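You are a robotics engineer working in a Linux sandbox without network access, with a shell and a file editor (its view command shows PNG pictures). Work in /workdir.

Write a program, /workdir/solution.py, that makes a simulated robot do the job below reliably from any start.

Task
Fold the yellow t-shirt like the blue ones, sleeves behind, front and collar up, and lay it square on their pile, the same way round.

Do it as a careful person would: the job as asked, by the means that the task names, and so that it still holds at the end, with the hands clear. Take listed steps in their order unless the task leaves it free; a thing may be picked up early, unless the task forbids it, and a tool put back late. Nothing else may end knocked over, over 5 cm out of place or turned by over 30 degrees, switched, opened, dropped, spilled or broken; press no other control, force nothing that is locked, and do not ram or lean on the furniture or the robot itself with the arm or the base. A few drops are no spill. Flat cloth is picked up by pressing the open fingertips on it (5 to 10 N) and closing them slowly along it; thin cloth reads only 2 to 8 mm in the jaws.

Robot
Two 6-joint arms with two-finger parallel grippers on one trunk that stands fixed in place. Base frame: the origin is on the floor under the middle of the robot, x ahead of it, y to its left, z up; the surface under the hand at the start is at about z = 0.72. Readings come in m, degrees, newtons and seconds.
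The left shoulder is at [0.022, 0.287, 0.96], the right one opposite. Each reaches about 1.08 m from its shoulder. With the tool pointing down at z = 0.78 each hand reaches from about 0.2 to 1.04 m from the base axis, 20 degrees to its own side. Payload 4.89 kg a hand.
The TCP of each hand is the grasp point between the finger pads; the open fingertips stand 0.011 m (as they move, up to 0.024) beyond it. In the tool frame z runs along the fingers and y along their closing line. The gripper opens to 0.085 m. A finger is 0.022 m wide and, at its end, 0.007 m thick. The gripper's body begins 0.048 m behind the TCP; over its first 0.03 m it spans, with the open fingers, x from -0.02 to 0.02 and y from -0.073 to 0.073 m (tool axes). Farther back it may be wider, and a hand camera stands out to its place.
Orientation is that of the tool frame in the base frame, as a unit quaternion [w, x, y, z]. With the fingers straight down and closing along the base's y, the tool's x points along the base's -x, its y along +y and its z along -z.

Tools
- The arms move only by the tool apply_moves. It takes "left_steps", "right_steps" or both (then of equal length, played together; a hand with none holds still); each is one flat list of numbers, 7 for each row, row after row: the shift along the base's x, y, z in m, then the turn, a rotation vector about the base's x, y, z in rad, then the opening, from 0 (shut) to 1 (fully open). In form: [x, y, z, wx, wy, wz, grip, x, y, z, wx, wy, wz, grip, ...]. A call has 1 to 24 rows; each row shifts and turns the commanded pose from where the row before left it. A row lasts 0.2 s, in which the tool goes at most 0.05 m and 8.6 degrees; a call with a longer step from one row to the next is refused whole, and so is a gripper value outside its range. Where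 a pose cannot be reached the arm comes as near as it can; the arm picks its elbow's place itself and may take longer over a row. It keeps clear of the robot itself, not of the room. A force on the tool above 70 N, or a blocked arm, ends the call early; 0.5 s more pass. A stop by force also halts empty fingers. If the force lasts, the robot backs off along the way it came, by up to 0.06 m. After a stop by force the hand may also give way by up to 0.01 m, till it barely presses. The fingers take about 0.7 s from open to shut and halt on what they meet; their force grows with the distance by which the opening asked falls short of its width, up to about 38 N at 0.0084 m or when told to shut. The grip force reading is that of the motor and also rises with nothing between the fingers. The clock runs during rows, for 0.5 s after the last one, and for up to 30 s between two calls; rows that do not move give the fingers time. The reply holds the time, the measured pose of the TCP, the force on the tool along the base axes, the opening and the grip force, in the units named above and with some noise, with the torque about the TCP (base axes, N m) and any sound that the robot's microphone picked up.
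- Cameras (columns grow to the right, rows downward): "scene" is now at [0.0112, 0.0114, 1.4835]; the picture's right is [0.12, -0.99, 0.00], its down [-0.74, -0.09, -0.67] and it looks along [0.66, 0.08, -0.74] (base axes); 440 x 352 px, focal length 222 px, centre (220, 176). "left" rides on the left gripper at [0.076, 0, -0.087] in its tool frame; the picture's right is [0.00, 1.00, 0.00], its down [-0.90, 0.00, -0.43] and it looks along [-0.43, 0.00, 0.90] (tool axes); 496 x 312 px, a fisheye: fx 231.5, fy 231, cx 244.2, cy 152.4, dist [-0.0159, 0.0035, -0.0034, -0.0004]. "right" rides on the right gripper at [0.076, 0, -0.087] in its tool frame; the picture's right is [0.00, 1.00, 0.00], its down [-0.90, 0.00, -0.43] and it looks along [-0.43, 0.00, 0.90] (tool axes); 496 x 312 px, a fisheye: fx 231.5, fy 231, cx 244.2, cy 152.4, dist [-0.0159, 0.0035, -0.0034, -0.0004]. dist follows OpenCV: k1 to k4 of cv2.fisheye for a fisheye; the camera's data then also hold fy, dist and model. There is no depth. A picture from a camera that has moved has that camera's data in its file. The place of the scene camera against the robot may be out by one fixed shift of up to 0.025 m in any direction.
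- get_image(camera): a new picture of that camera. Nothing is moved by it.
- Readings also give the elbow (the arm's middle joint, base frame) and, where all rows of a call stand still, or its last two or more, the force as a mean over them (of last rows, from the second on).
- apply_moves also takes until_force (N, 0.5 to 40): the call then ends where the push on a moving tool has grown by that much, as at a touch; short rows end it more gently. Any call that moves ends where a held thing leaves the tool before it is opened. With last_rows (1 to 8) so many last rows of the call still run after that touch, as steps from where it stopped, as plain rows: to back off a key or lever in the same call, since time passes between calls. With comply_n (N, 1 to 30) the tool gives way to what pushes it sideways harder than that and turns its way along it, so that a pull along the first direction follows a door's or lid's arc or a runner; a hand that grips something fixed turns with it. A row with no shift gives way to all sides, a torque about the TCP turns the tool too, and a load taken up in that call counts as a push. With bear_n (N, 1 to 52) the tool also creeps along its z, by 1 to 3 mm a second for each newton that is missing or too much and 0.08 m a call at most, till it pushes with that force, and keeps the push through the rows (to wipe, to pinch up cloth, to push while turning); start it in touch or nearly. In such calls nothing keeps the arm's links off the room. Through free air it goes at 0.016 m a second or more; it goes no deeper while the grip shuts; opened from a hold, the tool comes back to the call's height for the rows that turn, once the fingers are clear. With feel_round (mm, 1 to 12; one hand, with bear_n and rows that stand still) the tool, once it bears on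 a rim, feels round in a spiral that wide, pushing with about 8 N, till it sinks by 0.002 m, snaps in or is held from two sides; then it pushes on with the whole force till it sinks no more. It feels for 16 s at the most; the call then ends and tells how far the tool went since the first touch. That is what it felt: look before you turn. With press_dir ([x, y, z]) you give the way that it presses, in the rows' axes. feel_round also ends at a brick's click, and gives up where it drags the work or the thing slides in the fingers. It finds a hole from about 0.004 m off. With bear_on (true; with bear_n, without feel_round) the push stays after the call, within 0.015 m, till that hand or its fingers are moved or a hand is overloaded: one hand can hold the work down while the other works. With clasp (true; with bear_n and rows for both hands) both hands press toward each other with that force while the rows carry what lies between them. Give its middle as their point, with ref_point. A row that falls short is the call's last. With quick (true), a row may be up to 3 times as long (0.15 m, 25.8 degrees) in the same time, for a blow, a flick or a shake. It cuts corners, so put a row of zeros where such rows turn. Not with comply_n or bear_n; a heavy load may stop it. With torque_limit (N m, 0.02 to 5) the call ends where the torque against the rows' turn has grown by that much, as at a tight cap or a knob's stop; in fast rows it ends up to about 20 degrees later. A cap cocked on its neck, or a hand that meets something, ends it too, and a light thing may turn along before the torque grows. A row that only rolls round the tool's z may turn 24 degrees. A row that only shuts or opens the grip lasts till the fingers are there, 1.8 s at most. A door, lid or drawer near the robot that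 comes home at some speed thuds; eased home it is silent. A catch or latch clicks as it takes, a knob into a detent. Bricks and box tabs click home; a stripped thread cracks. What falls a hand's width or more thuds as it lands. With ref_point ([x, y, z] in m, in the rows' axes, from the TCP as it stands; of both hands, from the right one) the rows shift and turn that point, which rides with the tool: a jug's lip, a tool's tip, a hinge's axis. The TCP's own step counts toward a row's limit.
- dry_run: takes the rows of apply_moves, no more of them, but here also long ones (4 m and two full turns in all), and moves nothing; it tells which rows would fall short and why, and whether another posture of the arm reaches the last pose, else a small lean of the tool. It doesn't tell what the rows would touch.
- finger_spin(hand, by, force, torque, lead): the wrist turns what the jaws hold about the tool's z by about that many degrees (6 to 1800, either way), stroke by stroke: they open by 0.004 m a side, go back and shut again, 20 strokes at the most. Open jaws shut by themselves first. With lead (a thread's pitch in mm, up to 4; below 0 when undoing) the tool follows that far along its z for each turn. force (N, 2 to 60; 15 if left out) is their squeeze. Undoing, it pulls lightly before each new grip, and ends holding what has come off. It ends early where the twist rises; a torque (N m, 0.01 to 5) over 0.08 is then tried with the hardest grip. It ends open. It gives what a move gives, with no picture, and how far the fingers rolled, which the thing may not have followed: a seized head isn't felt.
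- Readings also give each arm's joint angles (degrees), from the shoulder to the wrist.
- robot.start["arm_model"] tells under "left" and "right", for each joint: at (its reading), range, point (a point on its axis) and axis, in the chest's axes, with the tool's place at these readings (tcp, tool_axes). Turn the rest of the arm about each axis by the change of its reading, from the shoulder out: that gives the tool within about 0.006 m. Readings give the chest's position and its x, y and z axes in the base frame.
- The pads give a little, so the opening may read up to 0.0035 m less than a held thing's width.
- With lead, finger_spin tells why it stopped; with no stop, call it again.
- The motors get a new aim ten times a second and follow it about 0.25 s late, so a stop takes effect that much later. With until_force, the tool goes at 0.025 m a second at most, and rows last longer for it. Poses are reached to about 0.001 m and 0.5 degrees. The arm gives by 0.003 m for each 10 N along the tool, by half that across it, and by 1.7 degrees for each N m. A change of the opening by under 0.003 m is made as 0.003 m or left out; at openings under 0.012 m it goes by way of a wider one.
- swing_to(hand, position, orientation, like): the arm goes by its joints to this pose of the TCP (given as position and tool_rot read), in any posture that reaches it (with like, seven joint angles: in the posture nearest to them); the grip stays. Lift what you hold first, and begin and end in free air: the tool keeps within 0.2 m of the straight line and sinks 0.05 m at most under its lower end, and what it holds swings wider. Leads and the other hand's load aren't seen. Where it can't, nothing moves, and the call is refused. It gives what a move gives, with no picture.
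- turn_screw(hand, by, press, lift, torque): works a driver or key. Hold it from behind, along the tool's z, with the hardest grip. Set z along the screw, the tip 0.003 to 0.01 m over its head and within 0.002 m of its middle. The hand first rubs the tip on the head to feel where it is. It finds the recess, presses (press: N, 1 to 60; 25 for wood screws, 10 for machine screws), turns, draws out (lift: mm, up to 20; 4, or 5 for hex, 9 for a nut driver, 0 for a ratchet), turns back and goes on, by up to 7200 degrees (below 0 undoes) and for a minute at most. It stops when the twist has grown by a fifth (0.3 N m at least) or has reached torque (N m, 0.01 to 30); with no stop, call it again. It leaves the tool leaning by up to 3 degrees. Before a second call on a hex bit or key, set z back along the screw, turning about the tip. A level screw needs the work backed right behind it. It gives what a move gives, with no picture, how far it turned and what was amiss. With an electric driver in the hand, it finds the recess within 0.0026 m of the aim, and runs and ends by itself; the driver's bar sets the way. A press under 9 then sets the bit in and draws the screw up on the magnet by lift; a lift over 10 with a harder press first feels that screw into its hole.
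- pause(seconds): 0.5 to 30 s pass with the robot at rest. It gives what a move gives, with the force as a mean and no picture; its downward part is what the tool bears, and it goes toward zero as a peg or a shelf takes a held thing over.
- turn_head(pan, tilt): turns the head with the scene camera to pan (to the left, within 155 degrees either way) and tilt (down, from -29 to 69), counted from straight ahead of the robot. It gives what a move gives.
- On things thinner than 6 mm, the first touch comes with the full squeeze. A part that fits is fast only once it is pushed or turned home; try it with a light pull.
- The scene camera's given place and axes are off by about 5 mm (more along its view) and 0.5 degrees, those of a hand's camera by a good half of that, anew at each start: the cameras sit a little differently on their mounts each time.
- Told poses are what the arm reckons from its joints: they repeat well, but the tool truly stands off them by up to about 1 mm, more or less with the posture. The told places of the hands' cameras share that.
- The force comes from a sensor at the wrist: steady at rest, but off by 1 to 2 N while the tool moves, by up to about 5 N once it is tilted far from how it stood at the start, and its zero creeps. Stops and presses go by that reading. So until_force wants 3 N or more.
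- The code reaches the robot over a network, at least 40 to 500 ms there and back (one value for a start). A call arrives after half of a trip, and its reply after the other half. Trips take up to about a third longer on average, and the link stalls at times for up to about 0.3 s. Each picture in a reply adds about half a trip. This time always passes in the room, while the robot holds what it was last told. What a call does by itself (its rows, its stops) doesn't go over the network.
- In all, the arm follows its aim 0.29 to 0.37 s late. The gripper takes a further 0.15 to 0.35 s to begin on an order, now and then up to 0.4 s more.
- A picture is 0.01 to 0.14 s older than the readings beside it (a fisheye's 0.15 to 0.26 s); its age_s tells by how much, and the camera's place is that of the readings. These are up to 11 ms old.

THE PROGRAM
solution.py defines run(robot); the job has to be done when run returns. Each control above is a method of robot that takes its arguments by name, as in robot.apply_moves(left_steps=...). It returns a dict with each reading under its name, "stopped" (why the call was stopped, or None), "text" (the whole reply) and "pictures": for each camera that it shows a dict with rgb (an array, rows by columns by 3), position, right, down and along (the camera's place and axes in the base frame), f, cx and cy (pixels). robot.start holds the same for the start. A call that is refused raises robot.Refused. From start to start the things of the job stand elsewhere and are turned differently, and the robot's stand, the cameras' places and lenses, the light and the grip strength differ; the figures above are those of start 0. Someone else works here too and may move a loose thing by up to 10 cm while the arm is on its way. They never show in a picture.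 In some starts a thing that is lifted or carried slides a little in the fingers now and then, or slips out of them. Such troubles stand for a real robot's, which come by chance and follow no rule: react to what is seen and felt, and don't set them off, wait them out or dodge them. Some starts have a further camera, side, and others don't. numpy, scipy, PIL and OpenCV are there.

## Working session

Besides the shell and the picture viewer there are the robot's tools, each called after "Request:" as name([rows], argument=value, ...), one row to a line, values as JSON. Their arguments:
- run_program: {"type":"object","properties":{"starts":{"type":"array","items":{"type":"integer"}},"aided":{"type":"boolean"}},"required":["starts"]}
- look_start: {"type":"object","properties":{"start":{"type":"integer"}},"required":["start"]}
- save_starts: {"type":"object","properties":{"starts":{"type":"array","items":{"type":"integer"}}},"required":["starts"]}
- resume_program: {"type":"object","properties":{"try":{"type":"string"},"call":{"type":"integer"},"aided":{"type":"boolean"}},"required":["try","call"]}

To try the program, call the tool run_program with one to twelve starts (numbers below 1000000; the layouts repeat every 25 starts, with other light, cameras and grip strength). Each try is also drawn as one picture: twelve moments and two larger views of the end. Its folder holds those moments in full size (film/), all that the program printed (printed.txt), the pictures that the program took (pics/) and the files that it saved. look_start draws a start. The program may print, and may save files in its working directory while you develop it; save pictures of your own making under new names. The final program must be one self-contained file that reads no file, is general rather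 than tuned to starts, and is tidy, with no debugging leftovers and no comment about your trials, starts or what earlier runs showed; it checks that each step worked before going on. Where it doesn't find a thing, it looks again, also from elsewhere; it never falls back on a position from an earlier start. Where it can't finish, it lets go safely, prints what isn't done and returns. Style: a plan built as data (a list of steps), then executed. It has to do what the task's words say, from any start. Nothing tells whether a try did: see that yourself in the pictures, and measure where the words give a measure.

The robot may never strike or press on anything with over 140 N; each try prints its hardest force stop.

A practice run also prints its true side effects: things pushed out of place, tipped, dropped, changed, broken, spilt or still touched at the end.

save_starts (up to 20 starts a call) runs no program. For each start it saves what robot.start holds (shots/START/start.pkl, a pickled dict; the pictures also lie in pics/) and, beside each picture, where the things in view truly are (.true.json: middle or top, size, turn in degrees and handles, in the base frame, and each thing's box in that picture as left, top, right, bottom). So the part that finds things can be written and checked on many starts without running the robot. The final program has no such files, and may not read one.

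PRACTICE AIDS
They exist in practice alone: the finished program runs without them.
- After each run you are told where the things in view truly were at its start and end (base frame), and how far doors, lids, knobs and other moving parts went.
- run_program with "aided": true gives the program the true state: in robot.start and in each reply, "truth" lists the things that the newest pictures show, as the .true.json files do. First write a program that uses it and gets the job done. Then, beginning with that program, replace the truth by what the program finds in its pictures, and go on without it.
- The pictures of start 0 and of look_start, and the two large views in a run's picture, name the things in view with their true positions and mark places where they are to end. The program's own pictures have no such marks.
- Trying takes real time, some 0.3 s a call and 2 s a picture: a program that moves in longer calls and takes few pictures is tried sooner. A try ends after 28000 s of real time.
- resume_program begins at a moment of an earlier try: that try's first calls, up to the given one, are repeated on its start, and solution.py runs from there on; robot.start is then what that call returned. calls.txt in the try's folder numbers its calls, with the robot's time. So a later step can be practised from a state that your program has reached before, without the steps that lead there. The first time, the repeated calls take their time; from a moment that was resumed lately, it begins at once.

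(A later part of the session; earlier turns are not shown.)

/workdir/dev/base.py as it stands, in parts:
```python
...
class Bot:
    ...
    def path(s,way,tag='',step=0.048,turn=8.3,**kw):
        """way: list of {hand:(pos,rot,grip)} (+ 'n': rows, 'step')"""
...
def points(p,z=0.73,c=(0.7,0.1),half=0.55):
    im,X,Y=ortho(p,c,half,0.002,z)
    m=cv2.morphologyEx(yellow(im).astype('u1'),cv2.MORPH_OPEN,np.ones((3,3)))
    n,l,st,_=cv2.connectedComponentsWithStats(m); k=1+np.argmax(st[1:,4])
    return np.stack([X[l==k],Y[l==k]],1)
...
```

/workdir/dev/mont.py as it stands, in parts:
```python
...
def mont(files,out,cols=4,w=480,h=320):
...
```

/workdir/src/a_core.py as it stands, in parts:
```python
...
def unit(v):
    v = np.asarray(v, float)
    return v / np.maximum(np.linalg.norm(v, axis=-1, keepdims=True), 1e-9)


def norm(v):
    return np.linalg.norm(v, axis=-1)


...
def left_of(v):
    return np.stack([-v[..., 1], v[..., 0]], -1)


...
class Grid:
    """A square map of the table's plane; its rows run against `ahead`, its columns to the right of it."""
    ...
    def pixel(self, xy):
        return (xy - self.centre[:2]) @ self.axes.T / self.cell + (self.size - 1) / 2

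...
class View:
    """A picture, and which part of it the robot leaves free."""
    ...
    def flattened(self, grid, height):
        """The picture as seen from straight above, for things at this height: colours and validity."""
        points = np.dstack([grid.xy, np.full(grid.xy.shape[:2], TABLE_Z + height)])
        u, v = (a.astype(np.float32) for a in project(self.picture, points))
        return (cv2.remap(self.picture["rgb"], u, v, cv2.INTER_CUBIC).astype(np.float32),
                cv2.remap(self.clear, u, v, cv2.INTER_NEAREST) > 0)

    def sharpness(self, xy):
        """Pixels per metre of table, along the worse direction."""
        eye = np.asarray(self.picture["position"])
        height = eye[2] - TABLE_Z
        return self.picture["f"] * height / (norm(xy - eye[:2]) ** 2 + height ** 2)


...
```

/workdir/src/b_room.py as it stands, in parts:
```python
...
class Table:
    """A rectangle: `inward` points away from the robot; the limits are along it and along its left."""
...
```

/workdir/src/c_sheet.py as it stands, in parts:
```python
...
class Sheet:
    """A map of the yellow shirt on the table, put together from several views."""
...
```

```bash
cd /workdir; cat dev/hooks.py dev/exp1.py dev/mk.sh dev/mont.py dev/mock.py
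```

```text
# ======== development hooks
import pickle, time, traceback
np.set_printoptions(precision=3, suppress=True, linewidth=200)
def log(*a):
    with open('log.txt','a') as f: print(*a,file=f)
class Spy:
    def __init__(s,robot):
        s._r=robot; s.start=robot.start; s.Refused=robot.Refused; s.truth={}; s.n=0; s.t=robot.start.get('t',0); s.keep(robot.start); s.t0=time.time()
    def keep(s,rep):
        for t in rep.get('truth') or []:
            s.truth[t['name'] if 'size' not in t else 'pile%.2f'%t['centre'][2]]=t
    def __getattr__(s,name):
        f=getattr(s._r,name)
        def call(**kw):
            rep=f(**kw); s.n+=1; s.keep(rep); s.t=rep.get('t',s.t)
            who='/'.join(x.name for x in traceback.extract_stack()[-6:-1] if x.name not in('play','move','run','call','<module>','press','wrapped'))[-44:]
            if name=='get_image': log(s.n,'pic',kw['camera'])
            else: log(s.n,f"{s.t:.1f}",who,*[f"{h[0]}{np.array(rep[h+'_position'])} F{np.array(rep[h+'_force'])} o{rep[h+'_opening']*1000:.1f}" for h in HANDS if h+'_steps' in kw],(rep.get('stopped') or '')[:90],*[l[:170] for l in rep['text'].split('\n') if not l.startswith(('t:','left_','right_','chest','head','stopped')) and 'joints allow' not in l])
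            return rep
        return call
    def shirt(s): return s.truth.get('yellow t-shirt')
SAVED=[0]
def save(cell,tag,views,**extra):
    SAVED[0]+=1; r=cell.robot
    log('SAVE',SAVED[0],tag,{k:v for k,v in (r.shirt() or {}).items() if k in('own_corners','lies_open','neck','top_z')})
    pickle.dump(dict(tag=tag,views=[(v.picture,v.camera,np.packbits(v.clear)) for v in views],truth=dict(r.truth),table=cell.table and vars(cell.table),pile=cell.pile and vars(cell.pile),reading={k:v for k,v in cell.arms.reading.items() if k not in('pictures','text')},n=r.n,**extra),open(f'v{SAVED[0]:02d}_{tag}.pkl','wb'))
def survey(cell):
    st=cell.robot.start
    views=[View(st['pictures'][c],c,st) for c in ('scene','left','right')]
    heap=find_yellow(views)
    more=cell.look(heap,height=0.52)
    views+=more; heap=find_yellow(views)
    cell.table=find_table(views,heap); save(cell,'survey',views,centre=heap)
    p=find_blue(views,cell.table)
    if p is None: log('NO PILE'); p=heap-0.35*left_of(cell.table.inward)
    pass; cell.pile=Pile(p,cell.table.inward,0.24,0.26,0.04)
    log(cell.table,cell.pile)
    cell.sheet=Sheet(more,heap,cell.table,0.02)
def tipgrip(sheet,tip,depth=0.02,th=0.02):
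    u=sheet.inward(tip); return Grip(tip+depth*u,u,thickness=th)
def see(cell,tag,target,hands=HANDS,first=(),height=0.46):
    v=cell.look(target,hands,height,first); save(cell,tag,v,centre=target); cell.sheet=Sheet(v,target,cell.table); return cell.sheet
def stretch_out(cell,lay):
    a=cell.arms; u=unit(a.position('left')-a.position('right')); u[2]=0
    a.move({'left':dict(position=a.position('left')+0.05*u),'right':dict(position=a.position('right')-0.05*u)},step=0.005,until_force=3.5)
    w=norm(a.position('left')-a.position('right')); log('taut at',w); return w
def shake(cell):
    a=cell.arms; p={h:a.pose[h].position for h in HANDS}
    a.move(*[{h:dict(position=p[h]+[0,0,dz]) for h in HANDS} for dz in (0.1,0,0.1,0,0)],step=0.13)
def spread(cell,w,hang,half,do_shake,taut=True):
    lay=cell.plan_lay({'left':-w/2,'right':w/2},hang,(w/2+0.01,half)); log(lay)
    cell.hoist(lay,hang)
    if taut:
        w=stretch_out(cell,lay)-0.01; lay.offsets={'left':-w/2,'right':w/2}
    if do_shake: shake(cell)
    save(cell,'hang',cell.shoot('scene'))
    cell.lay_down(lay,hang)
    return see(cell,'spread',lay.end-hang/2*lay.way,first=cell.let_go(HANDS))
STYLE=[0]
def squeeze(self,grips):
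    a=self.arms
    for h in grips:
        p=a.pose[h]; z=TABLE_Z-0.004+tip_standoff(p.opening)*np.cos(norm(p.tilt))
        a.move({h:dict(position=np.array([*p.position[:2],z]))},step=0.02,until_force=4.5)
    st=STYLE[0]; t=self.robot.t
    if st==0: a.press({h:[g.width,0.0] for h,g in grips.items()},6.0)
    elif st==3: a.press({h:[g.width,g.width*.7,g.width*.4,0.0] for h,g in grips.items()},6.0)
    else:
        way=[];n=5
        for i in range(1,n+1):
            pt={}
            for h,g in grips.items():
                p=a.pose[h]; w=g.width*(1-i/n) if i<n-1 else g.width*0.3 if i==n-1 else 0
                ey=p.rotation().apply([0,1,0]); ey*=np.sign(ey[:2]@g.across); ex=p.rotation().apply([1,0,0])
                sh=ey*(g.width-w)/2*0.8 if st==2 else ex*0.0025*(i%2)
                pt[h]=dict(position=p.position+sh+[0,0,tip_standoff(w)-tip_standoff(g.width)-0.001],opening=w)
            way.append(pt)
        a.move(*way)
        if any(a.reading[h+'_opening']>0.012 for h in grips): a.reading=self.robot.pause(seconds=0.5)
    log('PINCH style',st,'dt',round(self.robot.t-t,1),[(a.reading[h+'_opening'],round(a.position(h)[2],4)) for h in grips])
Cell.squeeze=squeeze
_pinch=Cell.pinch
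def pinch(self,grips,park=False):
    try: _pinch(self,grips,park)
    except Setback as e:
        if 'caught' not in str(e): raise
        bad={h:g for h,g in grips.items() if not self.arms.holds(h)}
        self.arms.move({h:dict(position=self.arms.position(h)+[0,0,0.04]) for h in bad},{h:dict(opening=0.05) for h in bad})
        old=STYLE[0]; STYLE[0]=3
        _pinch(self,{h:replace(g,xy=g.xy+0.012*g.across,width=0.055) for h,g in bad.items()}); STYLE[0]=old
Cell.pinch=pinch
def run(robot):
    robot=Spy(robot); cell=Cell(robot); a=cell.arms
    var=int(robot.start['pictures']['scene']['f']*10)%4; STYLE[0]=int(robot.start['pictures']['scene']['f']*10)//4%3; log('variant',var,STYLE)
    try:
        survey(cell); sh=cell.sheet
        robot.turn_head(pan=float(np.degrees(bearing(cell.table.inward))*0.6),tilt=42)
        tip=sh.farthest(sh.centre)
        if var%2: tip=sh.farthest(tip)
        main=cell.best_hand(tip); cell.pinch({main:tipgrip(sh,tip,0.035,0.04)},park=True)
        main2='left' if cell.table.inward[1]>-0.3 else 'right'
        lay=cell.plan_lay({main:0},0.42,(0.05,0.14),picker=main2); log(lay)
        cell.hoist(lay,0.42); cell.lay_down(lay,0.42); held=a.position(main)[:2]
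        sh=see(cell,'trail1',lay.end-0.18*lay.way,first=cell.let_go([main]))
        main=main2; cell.pinch({main:tipgrip(sh,sh.farthest(held))},park=True)
        oth=OTHER[main]
        lay=cell.plan_lay({main:0},0.47,(0.05,0.14),picker=oth); log(lay)
        cell.hoist(lay,0.47); cell.lay_down(lay,0.47); held=a.position(main)[:2]
        sh=see(cell,'trail2',lay.end-0.36*lay.way,[oth],height=0.40)
        tip=sh.farthest(held); g=tipgrip(sh,tip); cell.pinch({oth:g})
        sh=spread(cell,norm(g.xy-held)-0.02,0.31,0.2,var>=2)
        oc=np.array(robot.shirt()['own_corners'])
        def exposed(p): return norm(sh.outline-p[:2]).min()<0.015 and p[2]<0.74
        pair=(0,1) if exposed(oc[0]) and exposed(oc[1]) else (2,3) if exposed(oc[2]) and exposed(oc[3]) else None
        log('pair',pair)
        if pair:
            tips=[sh.outline[norm(sh.outline-oc[k,:2]).argmin()] for k in pair]; tips.sort(key=lambda p:-(p@left_of(cell.table.inward)))
            cell.pinch({h:tipgrip(sh,t) for h,t in zip(HANDS,tips)})
            sh=spread(cell,*((0.21,0.39,0.22) if pair==(0,1) else (0.36,0.33,0.16)),var>=2)
    except Exception:
        log(traceback.format_exc()); print(traceback.format_exc().splitlines()[-1])
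    print('wall',round(time.time()-robot.t0))
#!/bin/bash
cd /workdir; cat src/[a-y]_*.py dev/hooks.py "$@" > solution.py; python3 -m py_compile solution.py
import sys,cv2,numpy as np,glob,os
def mont(files,out,cols=4,w=480,h=320):
    ims=[]
    for f in files:
        i=cv2.imread(f) if isinstance(f,str) else f
        s=min(w/i.shape[1],h/i.shape[0]); i=cv2.resize(i,None,fx=s,fy=s,interpolation=cv2.INTER_AREA if s<1 else cv2.INTER_CUBIC)
        t=np.zeros((h,w,3),'u1'); t[:min(h,i.shape[0]),:min(w,i.shape[1])]=i[:h,:w]
        if isinstance(f,str): cv2.putText(t,f.replace('runs/','').replace('/pics','').replace('.png','').replace('start','s'),(3,14),0,0.45,(0,0,255),1)
        ims.append(t)
    while len(ims)%cols: ims.append(np.zeros((h,w,3),'u1'))
    cv2.imwrite(out,np.vstack([np.hstack(ims[r:r+cols]) for r in range(0,len(ims),cols)]))
if __name__=='__main__':
    mont(sys.argv[4:],'/workdir/pics/a.png',int(sys.argv[1]),int(sys.argv[2]),int(sys.argv[3]))
import sys,pickle,time,os,json
src=open('/workdir/solution.py').read(); exec(src)
LAY={7:(45,.433,.557,(.85,.165)),10:(45,.48,.752,(.89,.12)),12:(45,.48,.75,(.756,.297)),9:(-45,.48,.59,(.12,-.87)),11:(0,.583,.742,(.875,-.227)),21:(0,.58,.453,(.8,-.66)),3:(0,.58,.656,(.87,-.35)),2:(0,.383,.542,(.6,-.465)),0:(0,.48,.644,(.777,-.357))}
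TEE=np.array([(-.135,0),(.135,0),(.135,.23),(.18,.21),(.215,.29),(.14,.35),(.05,.37),(0,.355),(-.05,.37),(-.14,.35),(-.215,.29),(-.18,.21),(-.135,.23)])
class Mock:
    class Refused(Exception): pass
    def __init__(s,n):
        s.start=pickle.load(open(f'/workdir/shots/{n}/start.pkl','rb')); a,near,left,p=LAY[n]
        s.table=Table(heading(np.radians(a)),near,near+.75,left-1.4,left); s.pile=Pile(np.array(p),s.table.inward,.175,.215,.04)
        s.r={k:v for k,v in s.start.items() if k!='pictures'}; s.r['text']=''
        c=np.array(json.load(open(f'/workdir/shots/{n}/pics/000_scene.true.json'))['things'][0]['centre'][:2])
        s.poly=c+(TEE-[0,.18])*0.5; s.trace={h:[] for h in HANDS}; s.g=Grid(np.array([.6,0]),1.5,0.003)
    def R(s,h): w,x,y,z=s.r[h+'_tool_rot']; return Rotation.from_quat([x,y,z,w])
    def rep(s):
        oc=[[*s.poly[k],.722] for k in (0,1,10,4)]
        return dict(s.r,truth=[dict(name='yellow t-shirt',own_corners=oc,neck=[*s.poly[7],.722],lies_open=1)])
    def apply_moves(s,left_steps=None,right_steps=None,quick=False,until_force=None,bear_n=None,**kw):
        s.r['stopped']=None; steps={h:np.array(v).reshape(-1,7) for h,v in (('left',left_steps),('right',right_steps)) if v}
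        assert len({len(v) for v in steps.values()})==1 and len(next(iter(steps.values())))<=24
        for i in range(len(next(iter(steps.values())))):
            for h,rows in steps.items():
                r=rows[i]; assert norm(r[:3])<=(.15 if quick else .05) and np.degrees(norm(r[3:6]))<=(25.8 if quick else 8.6) and 0<=r[6]<=1
                p=np.array(s.r[h+'_position'])+r[:3]; R=Rotation.from_rotvec(r[3:6])*s.R(h); x,y,z,w=R.as_quat()
                L=stretch(h,p,R.apply([0,0,1]))
                if not 0.17<L<0.817: print('  REACH',h,p,L)
                if p[2]<0.735: print('  LOW',h,p)
                rel=wrap(bearing(-R.apply([1,0,0])[:2])-bearing(outward(h,p))-SIDE[h]*0.2)
                if abs(rel)>2.9: print('  J6',h,rel)
                was=s.r[h+'_opening']<0.01
                s.r[h+'_position']=list(p); s.r[h+'_tool_rot']=[w,x,y,z]; s.r[h+'_opening']=max(r[6]*.085,.003)
                if r[6]==0: s.trace[h].append(p)
            ps={h:Pose(np.array(s.r[h+'_position']),0,unit(s.R(h).apply([0,0,1])[:2])*np.arccos(min(1,-s.R(h).apply([0,0,1])[2])),0) for h in HANDS}
            if arm_gap(ps)<0.0: print('  GAP',round(arm_gap(ps),3),ps['left'].position,ps['right'].position)
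            s.r['t']+=0.2
        hs=[h for h in HANDS if s.r[h+'_opening']<0.01 and len(s.trace[h])>8 and s.r[h+'_position'][2]<0.77]
        if hs:
            e=np.mean([s.trace[h][-1] for h in hs],0)[:2]; w=unit(np.mean([s.trace[h][-7] for h in hs],0)[:2]-e)
            if norm(w)>.5: s.poly=e+TEE[:,1:]*w+TEE[:,:1]*left_of(w)*(1 if len(hs)==2 else .4)
        s.r['t']+=0.7; return s.rep()
    def turn_head(s,**kw): return s.rep()
    def pause(s,seconds): return s.rep()
    def get_image(s,camera):
        p=dict(s.start['pictures'][camera])
        if camera in HANDS:
            R=s.R(camera); p.update(position=np.array(s.r[camera+'_position'])+R.apply([.076,0,-.087]),right=R.apply([0,1,0]),down=R.apply([-.9036,0,-.4283]),along=R.apply([-.4283,0,.9036]))
        g=s.g; tex=np.zeros((g.size,g.size,3),'u1'); tex[:]=(170,160,140); tex[s.table.margin(g.xy)>0]=(150,150,152); tex[s.pile.distance(g.xy)<0]=(120,160,200)
        cv2.fillPoly(tex,[g.pixel(s.poly).astype(int)],(215,185,50))
        H,W=p['rgb'].shape[:2]; d=rays(p,*np.meshgrid(np.arange(W)*1.,np.arange(H)*1.)); t=(0.722-p['position'][2])/np.minimum(d[...,2],-1e-3)
        px=g.pixel(p['position'][:2]+d[...,:2]*t[...,None]).astype('f4'); p['rgb']=cv2.remap(tex,px[...,0],px[...,1],cv2.INTER_LINEAR,borderValue=(170,160,140))
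        return dict(s.rep(),pictures={camera:p})
os.makedirs('/tmp/mock',exist_ok=True); os.chdir('/tmp/mock')
for n in map(int,sys.argv[1:]):
    if os.path.exists('log.txt'): os.remove('log.txt')
    m=Mock(n); print('== start',n); run(m); print('t',round(m.r['t']))
```

```bash
cd /workdir; ls runs/009_start9 runs/009_start9/pics; cut -c1-230 runs/009_start9/log.txt; for s in 7 12 10; do echo == $s; tail -22 runs/009_start$s/log.txt | cut -c1-330 | grep -v '^  '; done
```

```text
runs/009_start9:
calls.txt
film
film.png
log.txt
pics
printed.txt
solution.py
v01_survey.pkl
v02_trail1.pkl
v03_trail2.pkl
v04_hang.pkl
v05_spread.pkl
v06_hang.pkl
v07_spread.pkl

runs/009_start9/pics:
000_left.json
000_left.png
000_right.json
000_right.png
000_scene.json
000_scene.png
000_side.json
000_side.png
002_left.json
002_left.png
003_right.json
003_right.png
015_left.json
015_left.png
016_right.json
016_right.png
027_left.json
027_left.png
036_scene.json
036_scene.png
040_left.json
040_left.png
041_right.json
041_right.png
052_scene.json
052_scene.png
056_left.json
056_left.png
057_right.json
057_right.png
variant 2 [1]
1 2.4 survey/look l[ 0.397 -0.303  1.184] F[-0.4 -0.3  0.4] o85.1 r[ 0.297 -0.631  1.153] F[0.4 0.5 0.5] o85.1 
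2 pic left
3 pic right
SAVE 1 survey {'top_z': 0.793, 'own_corners': [[0.313, -0.514, 0.722], [0.341, -0.578, 0.747], [0.403, -0.491, 0.721], [0.289, -0.599, 0.721]], 'lies_open': 0.21, 'neck': [0.461, -0.564, 0.721]}
Table(inward=array([ 0.706, -0.708]), near=np.float64(0.4802549791033225), far=np.float64(1.225254979103323), right=np.float64(-0.8017785137153692), left=np.float64(0.5982214862846316)) Pile(centre=array([ 0.142, -0.863]), ahead=a
4 6.7 _run_module_as_main/_run_code 
5 10.3 pinch/pinch l[0.558 0.369 1.08 ] F[-0.4 -0.2  0.2] o85.1 r[ 0.279 -0.613  0.786] F[-0.3 -0.1  0. ] o44.8 
6 12.9 pinch/pinch/squeeze r[ 0.279 -0.613  0.754] F[-1.5 -0.5  5.1] o44.8 stopped in row 3 (right hand): the force on the tool changed by as much as was asked; the 
7 14.9 pinch/pinch/squeeze r[ 0.277 -0.611  0.756] F[0.3 0.5 2.9] o5.7 
PINCH style 1 dt 2.0 [(0.0057, np.float64(0.7562))]
Lay(end=array([ 0.713, -0.488]), way=array([0.924, 0.383]), run=0.462, offsets={'right': 0}, cost=np.float64(0.018873813232600758))
8 18.6 hoist r[ 0.285 -0.664  1.2  ] F[-0.5  0.1 -0.6] o4.9 
9 22.8 lay_down r[ 0.712 -0.486  0.757] F[-1.   0.2  2.4] o4.9 
10 26.4 see/look l[ 0.524 -0.289  1.134] F[-0.2 -0.5  0.1] o85.1 r[ 0.494 -0.645  1.092] F[0.5 0.4 0.3] o85.1 
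11 pic left
12 pic right
SAVE 2 trail1 {'top_z': 0.776, 'own_corners': [[0.572, -0.592, 0.77], [0.447, -0.534, 0.724], [0.414, -0.599, 0.722], [0.603, -0.511, 0.76]], 'lies_open': 0.35, 'neck': [0.618, -0.633, 0.725]}
13 30.8 pinch/pinch l[0.558 0.37  1.08 ] F[-0.6  0.1 -0.4] o85.1 r[ 0.422 -0.594  0.765] F[0.  0.2 0.2] o44.8 
14 32.8 pinch/pinch/squeeze r[ 0.424 -0.596  0.746] F[-0.5  1.1  3.3] o44.8 stopped in row 2 (right hand): the force on the tool changed by as much as was asked; the 
15 34.8 pinch/pinch/squeeze r[ 0.424 -0.594  0.749] F[ 0.3 -0.5  4. ] o4.6 
PINCH style 1 dt 2.0 [(0.0046, np.float64(0.7489))]
Lay(end=array([ 0.738, -0.763]), way=array([ 0.609, -0.793]), run=0.517, offsets={'right': 0}, cost=np.float64(0.061753772033767494))
16 40.9 hoist r[ 0.446 -0.397  1.225] F[ 0.4 -0.2 -0.1] o4.6 
17 42.8 hoist r[ 0.423 -0.35   1.249] F[ 0.1  0.6 -0.2] o4.6 
18 47.6 lay_down r[ 0.738 -0.763  0.756] F[0.  0.4 0.2] o4.6 
19 50.9 see/look l[ 0.52  -0.349  1.055] F[-0.5 -0.4  0.1] o85.1 
20 pic left
SAVE 3 trail2 {'top_z': 0.768, 'own_corners': [[0.41, -0.497, 0.722], [0.598, -0.534, 0.723], [0.747, -0.757, 0.728], [0.493, -0.393, 0.721]], 'lies_open': 0.39, 'neck': [0.652, -0.565, 0.722]}
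21 53.8 pinch/pinch l[ 0.5   -0.4    0.766] F[-0.6  0.3  0.5] o44.8 
22 56.0 pinch/pinch/squeeze l[ 0.5   -0.4    0.745] F[-0.1  0.1  1.9] o44.8 stopped in row 2 (left hand): the force on the tool changed by as much as was asked; the c
23 58.7 pinch/pinch/squeeze l[ 0.499 -0.399  0.747] F[ 0.7 -0.6  2.9] o6.1 
PINCH style 1 dt 2.7 [(0.0061, np.float64(0.7471))]
Lay(end=array([ 0.512, -0.513]), way=array([-0.793, -0.609]), run=0.341, offsets={'left': np.float64(-0.20570856555667444), 'right': np.float64(0.20570856555667444)}, cost=np.float64(0.19324632666142155))
24 64.3 spread/hoist l[ 0.657 -0.141  1.088] F[ 0.2 -0.4  0.1] o6.1 r[ 0.908 -0.467  1.089] F[-0.2  0.4 -0.6] o4.6 
25 67.1 spread/stretch_out l[ 0.64  -0.118  1.089] F[ 1.3 -1.7  0.1] o6.1 r[ 0.927 -0.492  1.09 ] F[-1.2  2.1  0. ] o4.6 stopped in row 9 (right hand): the force on the tool changed by as much as was asked; the 
taut at 0.47162987606808787
26 69.2 spread/shake l[ 0.641 -0.118  1.088] F[ 1.3 -1.9 -0.3] o6.1 r[ 0.927 -0.492  1.089] F[-1.   1.8 -0.3] o4.6 
27 pic scene
SAVE 4 hang {'top_z': 1.088, 'own_corners': [[0.662, -0.174, 0.806], [0.846, -0.405, 0.782], [0.936, -0.499, 1.066], [0.631, -0.109, 1.064]], 'lies_open': 0.17, 'neck': [0.805, -0.292, 0.988]}
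28 73.4 spread/lay_down l[ 0.371 -0.33   0.757] F[ 0.5 -0.9  0.8] o6.1 r[ 0.652 -0.696  0.756] F[-0.3  2.1  1.4] o4.6 
29 76.5 spread/see/look l[ 0.609 -0.202  1.124] F[0.1 0.  0.7] o84.7 r[ 0.609 -0.518  1.092] F[0.2 0.4 0.6] o85.1 
30 pic left
31 pic right
SAVE 5 spread {'top_z': 0.748, 'own_corners': [[0.585, -0.208, 0.722], [0.798, -0.442, 0.733], [0.647, -0.697, 0.733], [0.369, -0.326, 0.721]], 'lies_open': 0.67, 'neck': [0.577, -0.456, 0.726]}
pair (0, 1)
32 80.6 pinch/pinch l[ 0.583 -0.234  0.764] F[-0.6  0.5  0.3] o44.8 r[ 0.775 -0.44   0.765] F[0.3 0.6 0.6] o45.6 
33 82.8 pinch/pinch/squeeze l[ 0.583 -0.234  0.744] F[-0.7  0.7  1.8] o44.8 stopped in row 2 (left hand): the force on the tool changed by as much as was asked; the c
34 84.9 pinch/pinch/squeeze r[ 0.775 -0.441  0.744] F[-0.5  0.4  2.4] o45.6 stopped in row 2 (right hand): the force on the tool changed by as much as was asked; the 
35 87.6 pinch/pinch/squeeze l[ 0.581 -0.233  0.746] F[ 1.2 -1.4  3. ] o3.0 r[ 0.774 -0.438  0.746] F[-0.7  1.1  4. ] o3.4 
PINCH style 1 dt 2.7 [(0.003, np.float64(0.7458)), (0.0034, np.float64(0.7464))]
Lay(end=array([ 0.487, -0.388]), way=array([-0.924, -0.383]), run=0.42900000000000005, offsets={'left': -0.105, 'right': 0.105}, cost=np.float64(0.5323250263654346))
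36 93.0 spread/hoist l[ 0.843 -0.127  1.169] F[-0.1 -1.   0.3] o2.3 r[ 0.924 -0.32   1.169] F[ 0.4  0.6 -0.4] o3.4 
37 96.3 spread/stretch_out l[ 0.825 -0.085  1.168] F[ 1.  -3.5  0.3] o2.3 r[ 0.942 -0.363  1.17 ] F[-0.8  3.6 -0.1] o3.4 stopped in row 11 (right hand): the force on the tool changed by as much as was asked; the
taut at 0.3014771798992421
38 98.3 spread/shake l[ 0.827 -0.085  1.165] F[ 1.3 -4.   0.7] o2.3 r[ 0.943 -0.363  1.17 ] F[-1.1  4.7 -0.8] o3.4 
39 pic scene
SAVE 6 hang {'top_z': 1.168, 'own_corners': [[0.844, -0.093, 1.146], [0.955, -0.366, 1.149], [0.981, -0.376, 0.832], [0.84, -0.063, 0.818]], 'lies_open': 0.13, 'neck': [0.913, -0.239, 0.768]}
40 103.4 spread/lay_down l[ 0.429 -0.252  0.758] F[ 1.4 -1.8  0. ] o2.3 r[ 0.542 -0.521  0.755] F[-0.1  3.   0.3] o3.4 
41 106.5 spread/see/look l[ 0.653 -0.137  1.116] F[-0.3  0.  -0.1] o85.1 r[ 0.66  -0.417  1.093] F[ 0.7 -0.5  0.1] o85.1 
42 pic left
43 pic right
SAVE 7 spread {'top_z': 0.743, 'own_corners': [[0.417, -0.293, 0.737], [0.521, -0.537, 0.74], [0.845, -0.494, 0.732], [0.657, -0.069, 0.732]], 'lies_open': 0.93, 'neck': [0.828, -0.247, 0.722]}
== 7
16 33.5 hoist l[0.476 0.322 1.249] F[ 0.4  0.7 -0.3] o3.1 
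17 38.0 lay_down l[0.889 0.638 0.757] F[ 0.2 -1.4  0.5] o3.1 
18 40.7 see/look r[0.591 0.291 1.056] F[ 0.6  0.3 -0.8] o85.3 
19 pic right
SAVE 3 trail2 {'top_z': 0.777, 'own_corners': [[0.548, 0.458, 0.722], [0.572, 0.548, 0.722], [0.891, 0.634, 0.737], [0.54, 0.382, 0.724]], 'lies_open': 0.39, 'neck': [0.761, 0.445, 0.722]}
20 42.3 pinch/pinch r[0.555 0.361 0.904] F[-0.6 -0.7 -1.1] o55.1  right hand out of reach, approached as far as the arm can: row 3 (row 3: the arm would meet the other arm; short by 0.024 m and 0.0 degrees)
Traceback (most recent call last):
<run_path>.Setback: the right hand did not get where it was sent

== 12
16 43.8 hoist l[0.378 0.365 1.249] F[-0.4  0.4 -0.7] o3.5 
17 48.6 lay_down l[0.638 0.813 0.756] F[-0.3 -0.3  0.2] o3.5 
18 51.9 see/look r[0.467 0.373 1.056] F[ 0.5 -0.2  0. ] o85.0 
19 pic right
SAVE 3 trail2 {'top_z': 0.769, 'own_corners': [[0.357, 0.44, 0.732], [0.403, 0.596, 0.732], [0.631, 0.815, 0.732], [0.489, 0.406, 0.735]], 'lies_open': 0.43, 'neck': [0.592, 0.577, 0.723]}
20 55.0 pinch/pinch r[0.37  0.455 0.79 ] F[ 0.1 -0.6 -0.4] o45.6  right hand out of reach, approached as far as the arm can: row 7 (row 7: the arm would meet the other arm; short by 0.025 m and 0.0 degrees)
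Traceback (most recent call last):
<run_path>.Setback: the right hand did not get where it was sent

== 10
15 38.7 pinch/pinch/squeeze l[0.579 0.546 0.752] F[-0.5  1.3  7.2] o4.8 
PINCH style 0 dt 2.5 [(0.0048, np.float64(0.7524))]
Lay(end=array([0.787, 0.738]), way=array([0.609, 0.793]), run=0.517, offsets={'left': 0}, cost=np.float64(0.06056610101069095))
16 44.7 hoist l[0.472 0.327 1.248] F[ 0.3  0.6 -1. ] o4.3 
17 49.4 lay_down l[0.788 0.738 0.758] F[-1.4 -0.2  3.8] o4.3 
18 52.5 see/look r[0.536 0.339 1.056] F[ 0.  -0.6 -0.4] o85.2 
19 pic right
SAVE 3 trail2 {'top_z': 0.767, 'own_corners': [[0.769, 0.732, 0.745], [0.668, 0.739, 0.744], [0.49, 0.542, 0.728], [0.687, 0.498, 0.758]], 'lies_open': 0.41, 'neck': [0.678, 0.427, 0.727]}
Traceback (most recent call last):
<run_path>.Setback: the cloth is out of the right hand's reach
```

```bash
cd /workdir; cat > dev/lib.py <<'EOF'
import glob,pickle,sys,os
exec(''.join(open(f).read() for f in sorted(glob.glob('/workdir/src/[a-y]_*.py'))))
sys.path.insert(0,'/workdir/dev')
from mont import mont
np.set_printoptions(precision=3, suppress=True, linewidth=200)
def load(f):
    d=pickle.load(open(f,'rb')); vs=[]
    for p,c,cl in d['views']:
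        v=View.__new__(View); v.picture,v.camera=p,c; H,W=p['rgb'].shape[:2]; v.clear=np.unpackbits(cl)[:H*W].reshape(H,W); vs.append(v)
    d['views']=vs; d['table']=d['table'] and Table(**d['table']); d['shirt']=d['truth'].get('yellow t-shirt')
    return d
def bgr(rgb): return np.ascontiguousarray(np.clip(rgb,0,255).astype('u1')[...,::-1])
def label(im,t,y=14): cv2.putText(im,t,(3,y),0,0.5,(0,0,255),1); return im
def short(f): return f.replace('runs/','').replace('start','s').replace('.pkl','').replace('/workdir/','')
EOF
cat > dev/sheets.py <<'EOF'
exec(open('/workdir/dev/lib.py').read())
cols,w=int(sys.argv[1]),int(sys.argv[2]); ims=[]
for f in sys.argv[3:]:
    d=load(f)
    try:
        sh=Sheet(d['views'],d['centre'],d['table']); sh=Sheet(d['views'],sh.centre,d['table'],half=0.3)
    except Exception as e: print(f,e); continue
    im=bgr(sh.rgb)
    if d['shirt']:
        for k,p in zip('12abN',d['shirt']['own_corners']+[d['shirt']['neck']]):
            q=sh.grid.pixel(np.array(p[:2])).astype(int); cv2.circle(im,tuple(q),2,(255,0,0),-1); cv2.putText(im,k,tuple(q+3),0,0.4,(255,0,0),1)
    im=cv2.resize(im,(w,w),interpolation=cv2.INTER_CUBIC)
    ims.append(label(im,short(f)+' %.0f %s'%(sh.area*1e4,d['shirt'] and d['shirt'].get('lies_open'))))
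mont(ims,'/workdir/pics/a.png',cols,w,w)
EOF
python3 dev/sheets.py 5 380 runs/009_start*/v*_spread.pkl
```

```text
(no output)
```

View /workdir/pics/a.png

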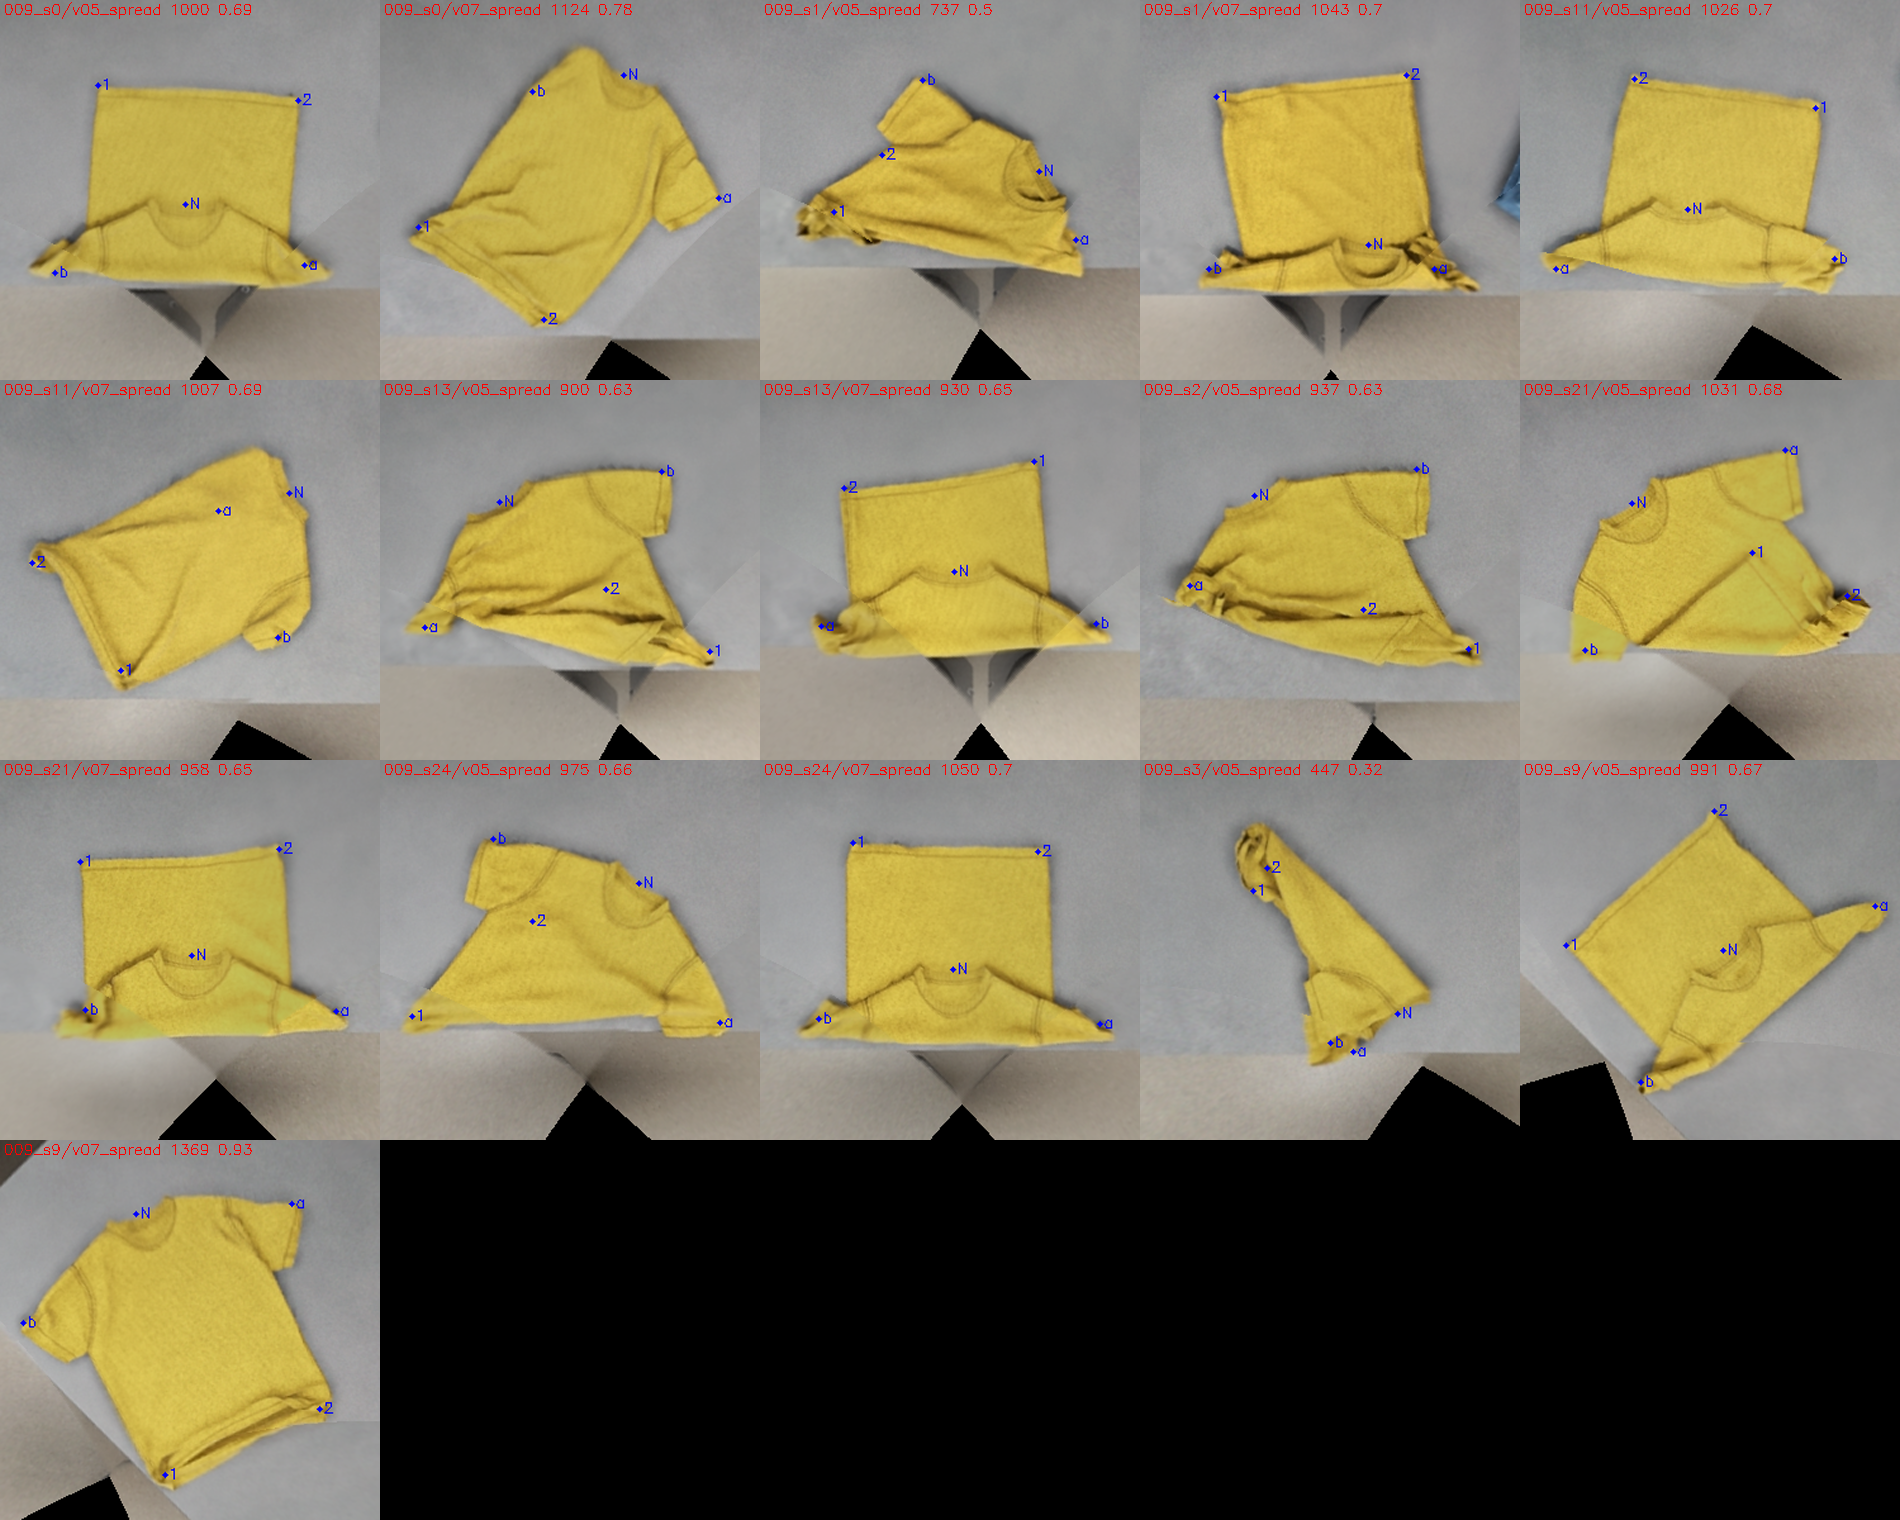

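```bash
cd /workdir; cat > /tmp/m.py <<'EOF'
exec(open('/workdir/dev/lib.py').read())
ims=[]
for f,mode in (('runs/009_start9/v07_spread.pkl',0),('runs/009_start2/v05_spread.pkl',1),('runs/009_start24/v07_spread.pkl',0),('runs/009_start24/v05_spread.pkl',1)):
    d=load(f); oc=np.array(d['shirt']['own_corners'])[:,:2]; N=np.array(d['shirt']['neck'][:2])
    if mode==0:
        ah=left_of(unit(oc[1]-oc[0])); ah*=np.sign(ah@(N-oc[0])); c=(oc[0]+oc[1])/2+0.21*ah
        if 't9' in f: ah=unit(N-(oc[0]+oc[1])/2); c=N-0.2*ah
    else:
        sh=Sheet(d['views'],d['centre'],d['table']); near=sh.points[norm(sh.points-N)<0.1]; ah=unit(N-near.mean(0)); c=N-0.2*ah
    g=Grid(c,0.3,0.0008,tuple(ah)); v=max(d['views'],key=lambda v:v.sharpness(N))
    rgb,valid=v.flattened(g,0.004); im=bgr((rgb-60)*1.5)
    for k in range(-5,6):
        p=int(g.size/2+k*0.05/g.cell)
        for j in range(-5,6): cv2.circle(im,(p,int(g.size/2+j*0.05/g.cell)),1,(255,0,0),-1)
    ims.append(im); print(norm(oc[0]-oc[1]),norm(N-(oc[0]+oc[1])/2),norm(oc[2]-oc[3]),norm(oc[2]-N),norm(oc[3]-N))
mont(ims,'pics/a.png',2,750,750)
EOF
python3 /tmp/m.py
```

```text
0.26523951440160654 0.3963647310243433 0.46472464965826804 0.24758432906789557 0.2468299009439496
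0.17848809484108455 0.331044558934292 0.40251708038293227 0.17425555945220217 0.26040929322894757
0.29233542378576016 0.19237463450257672 0.44507190430311366 0.2477761086142084 0.2271783440383348
0.24129028161117466 0.2951800298123164 0.4608709146821916 0.25416923495970156 0.24041630560342614
```

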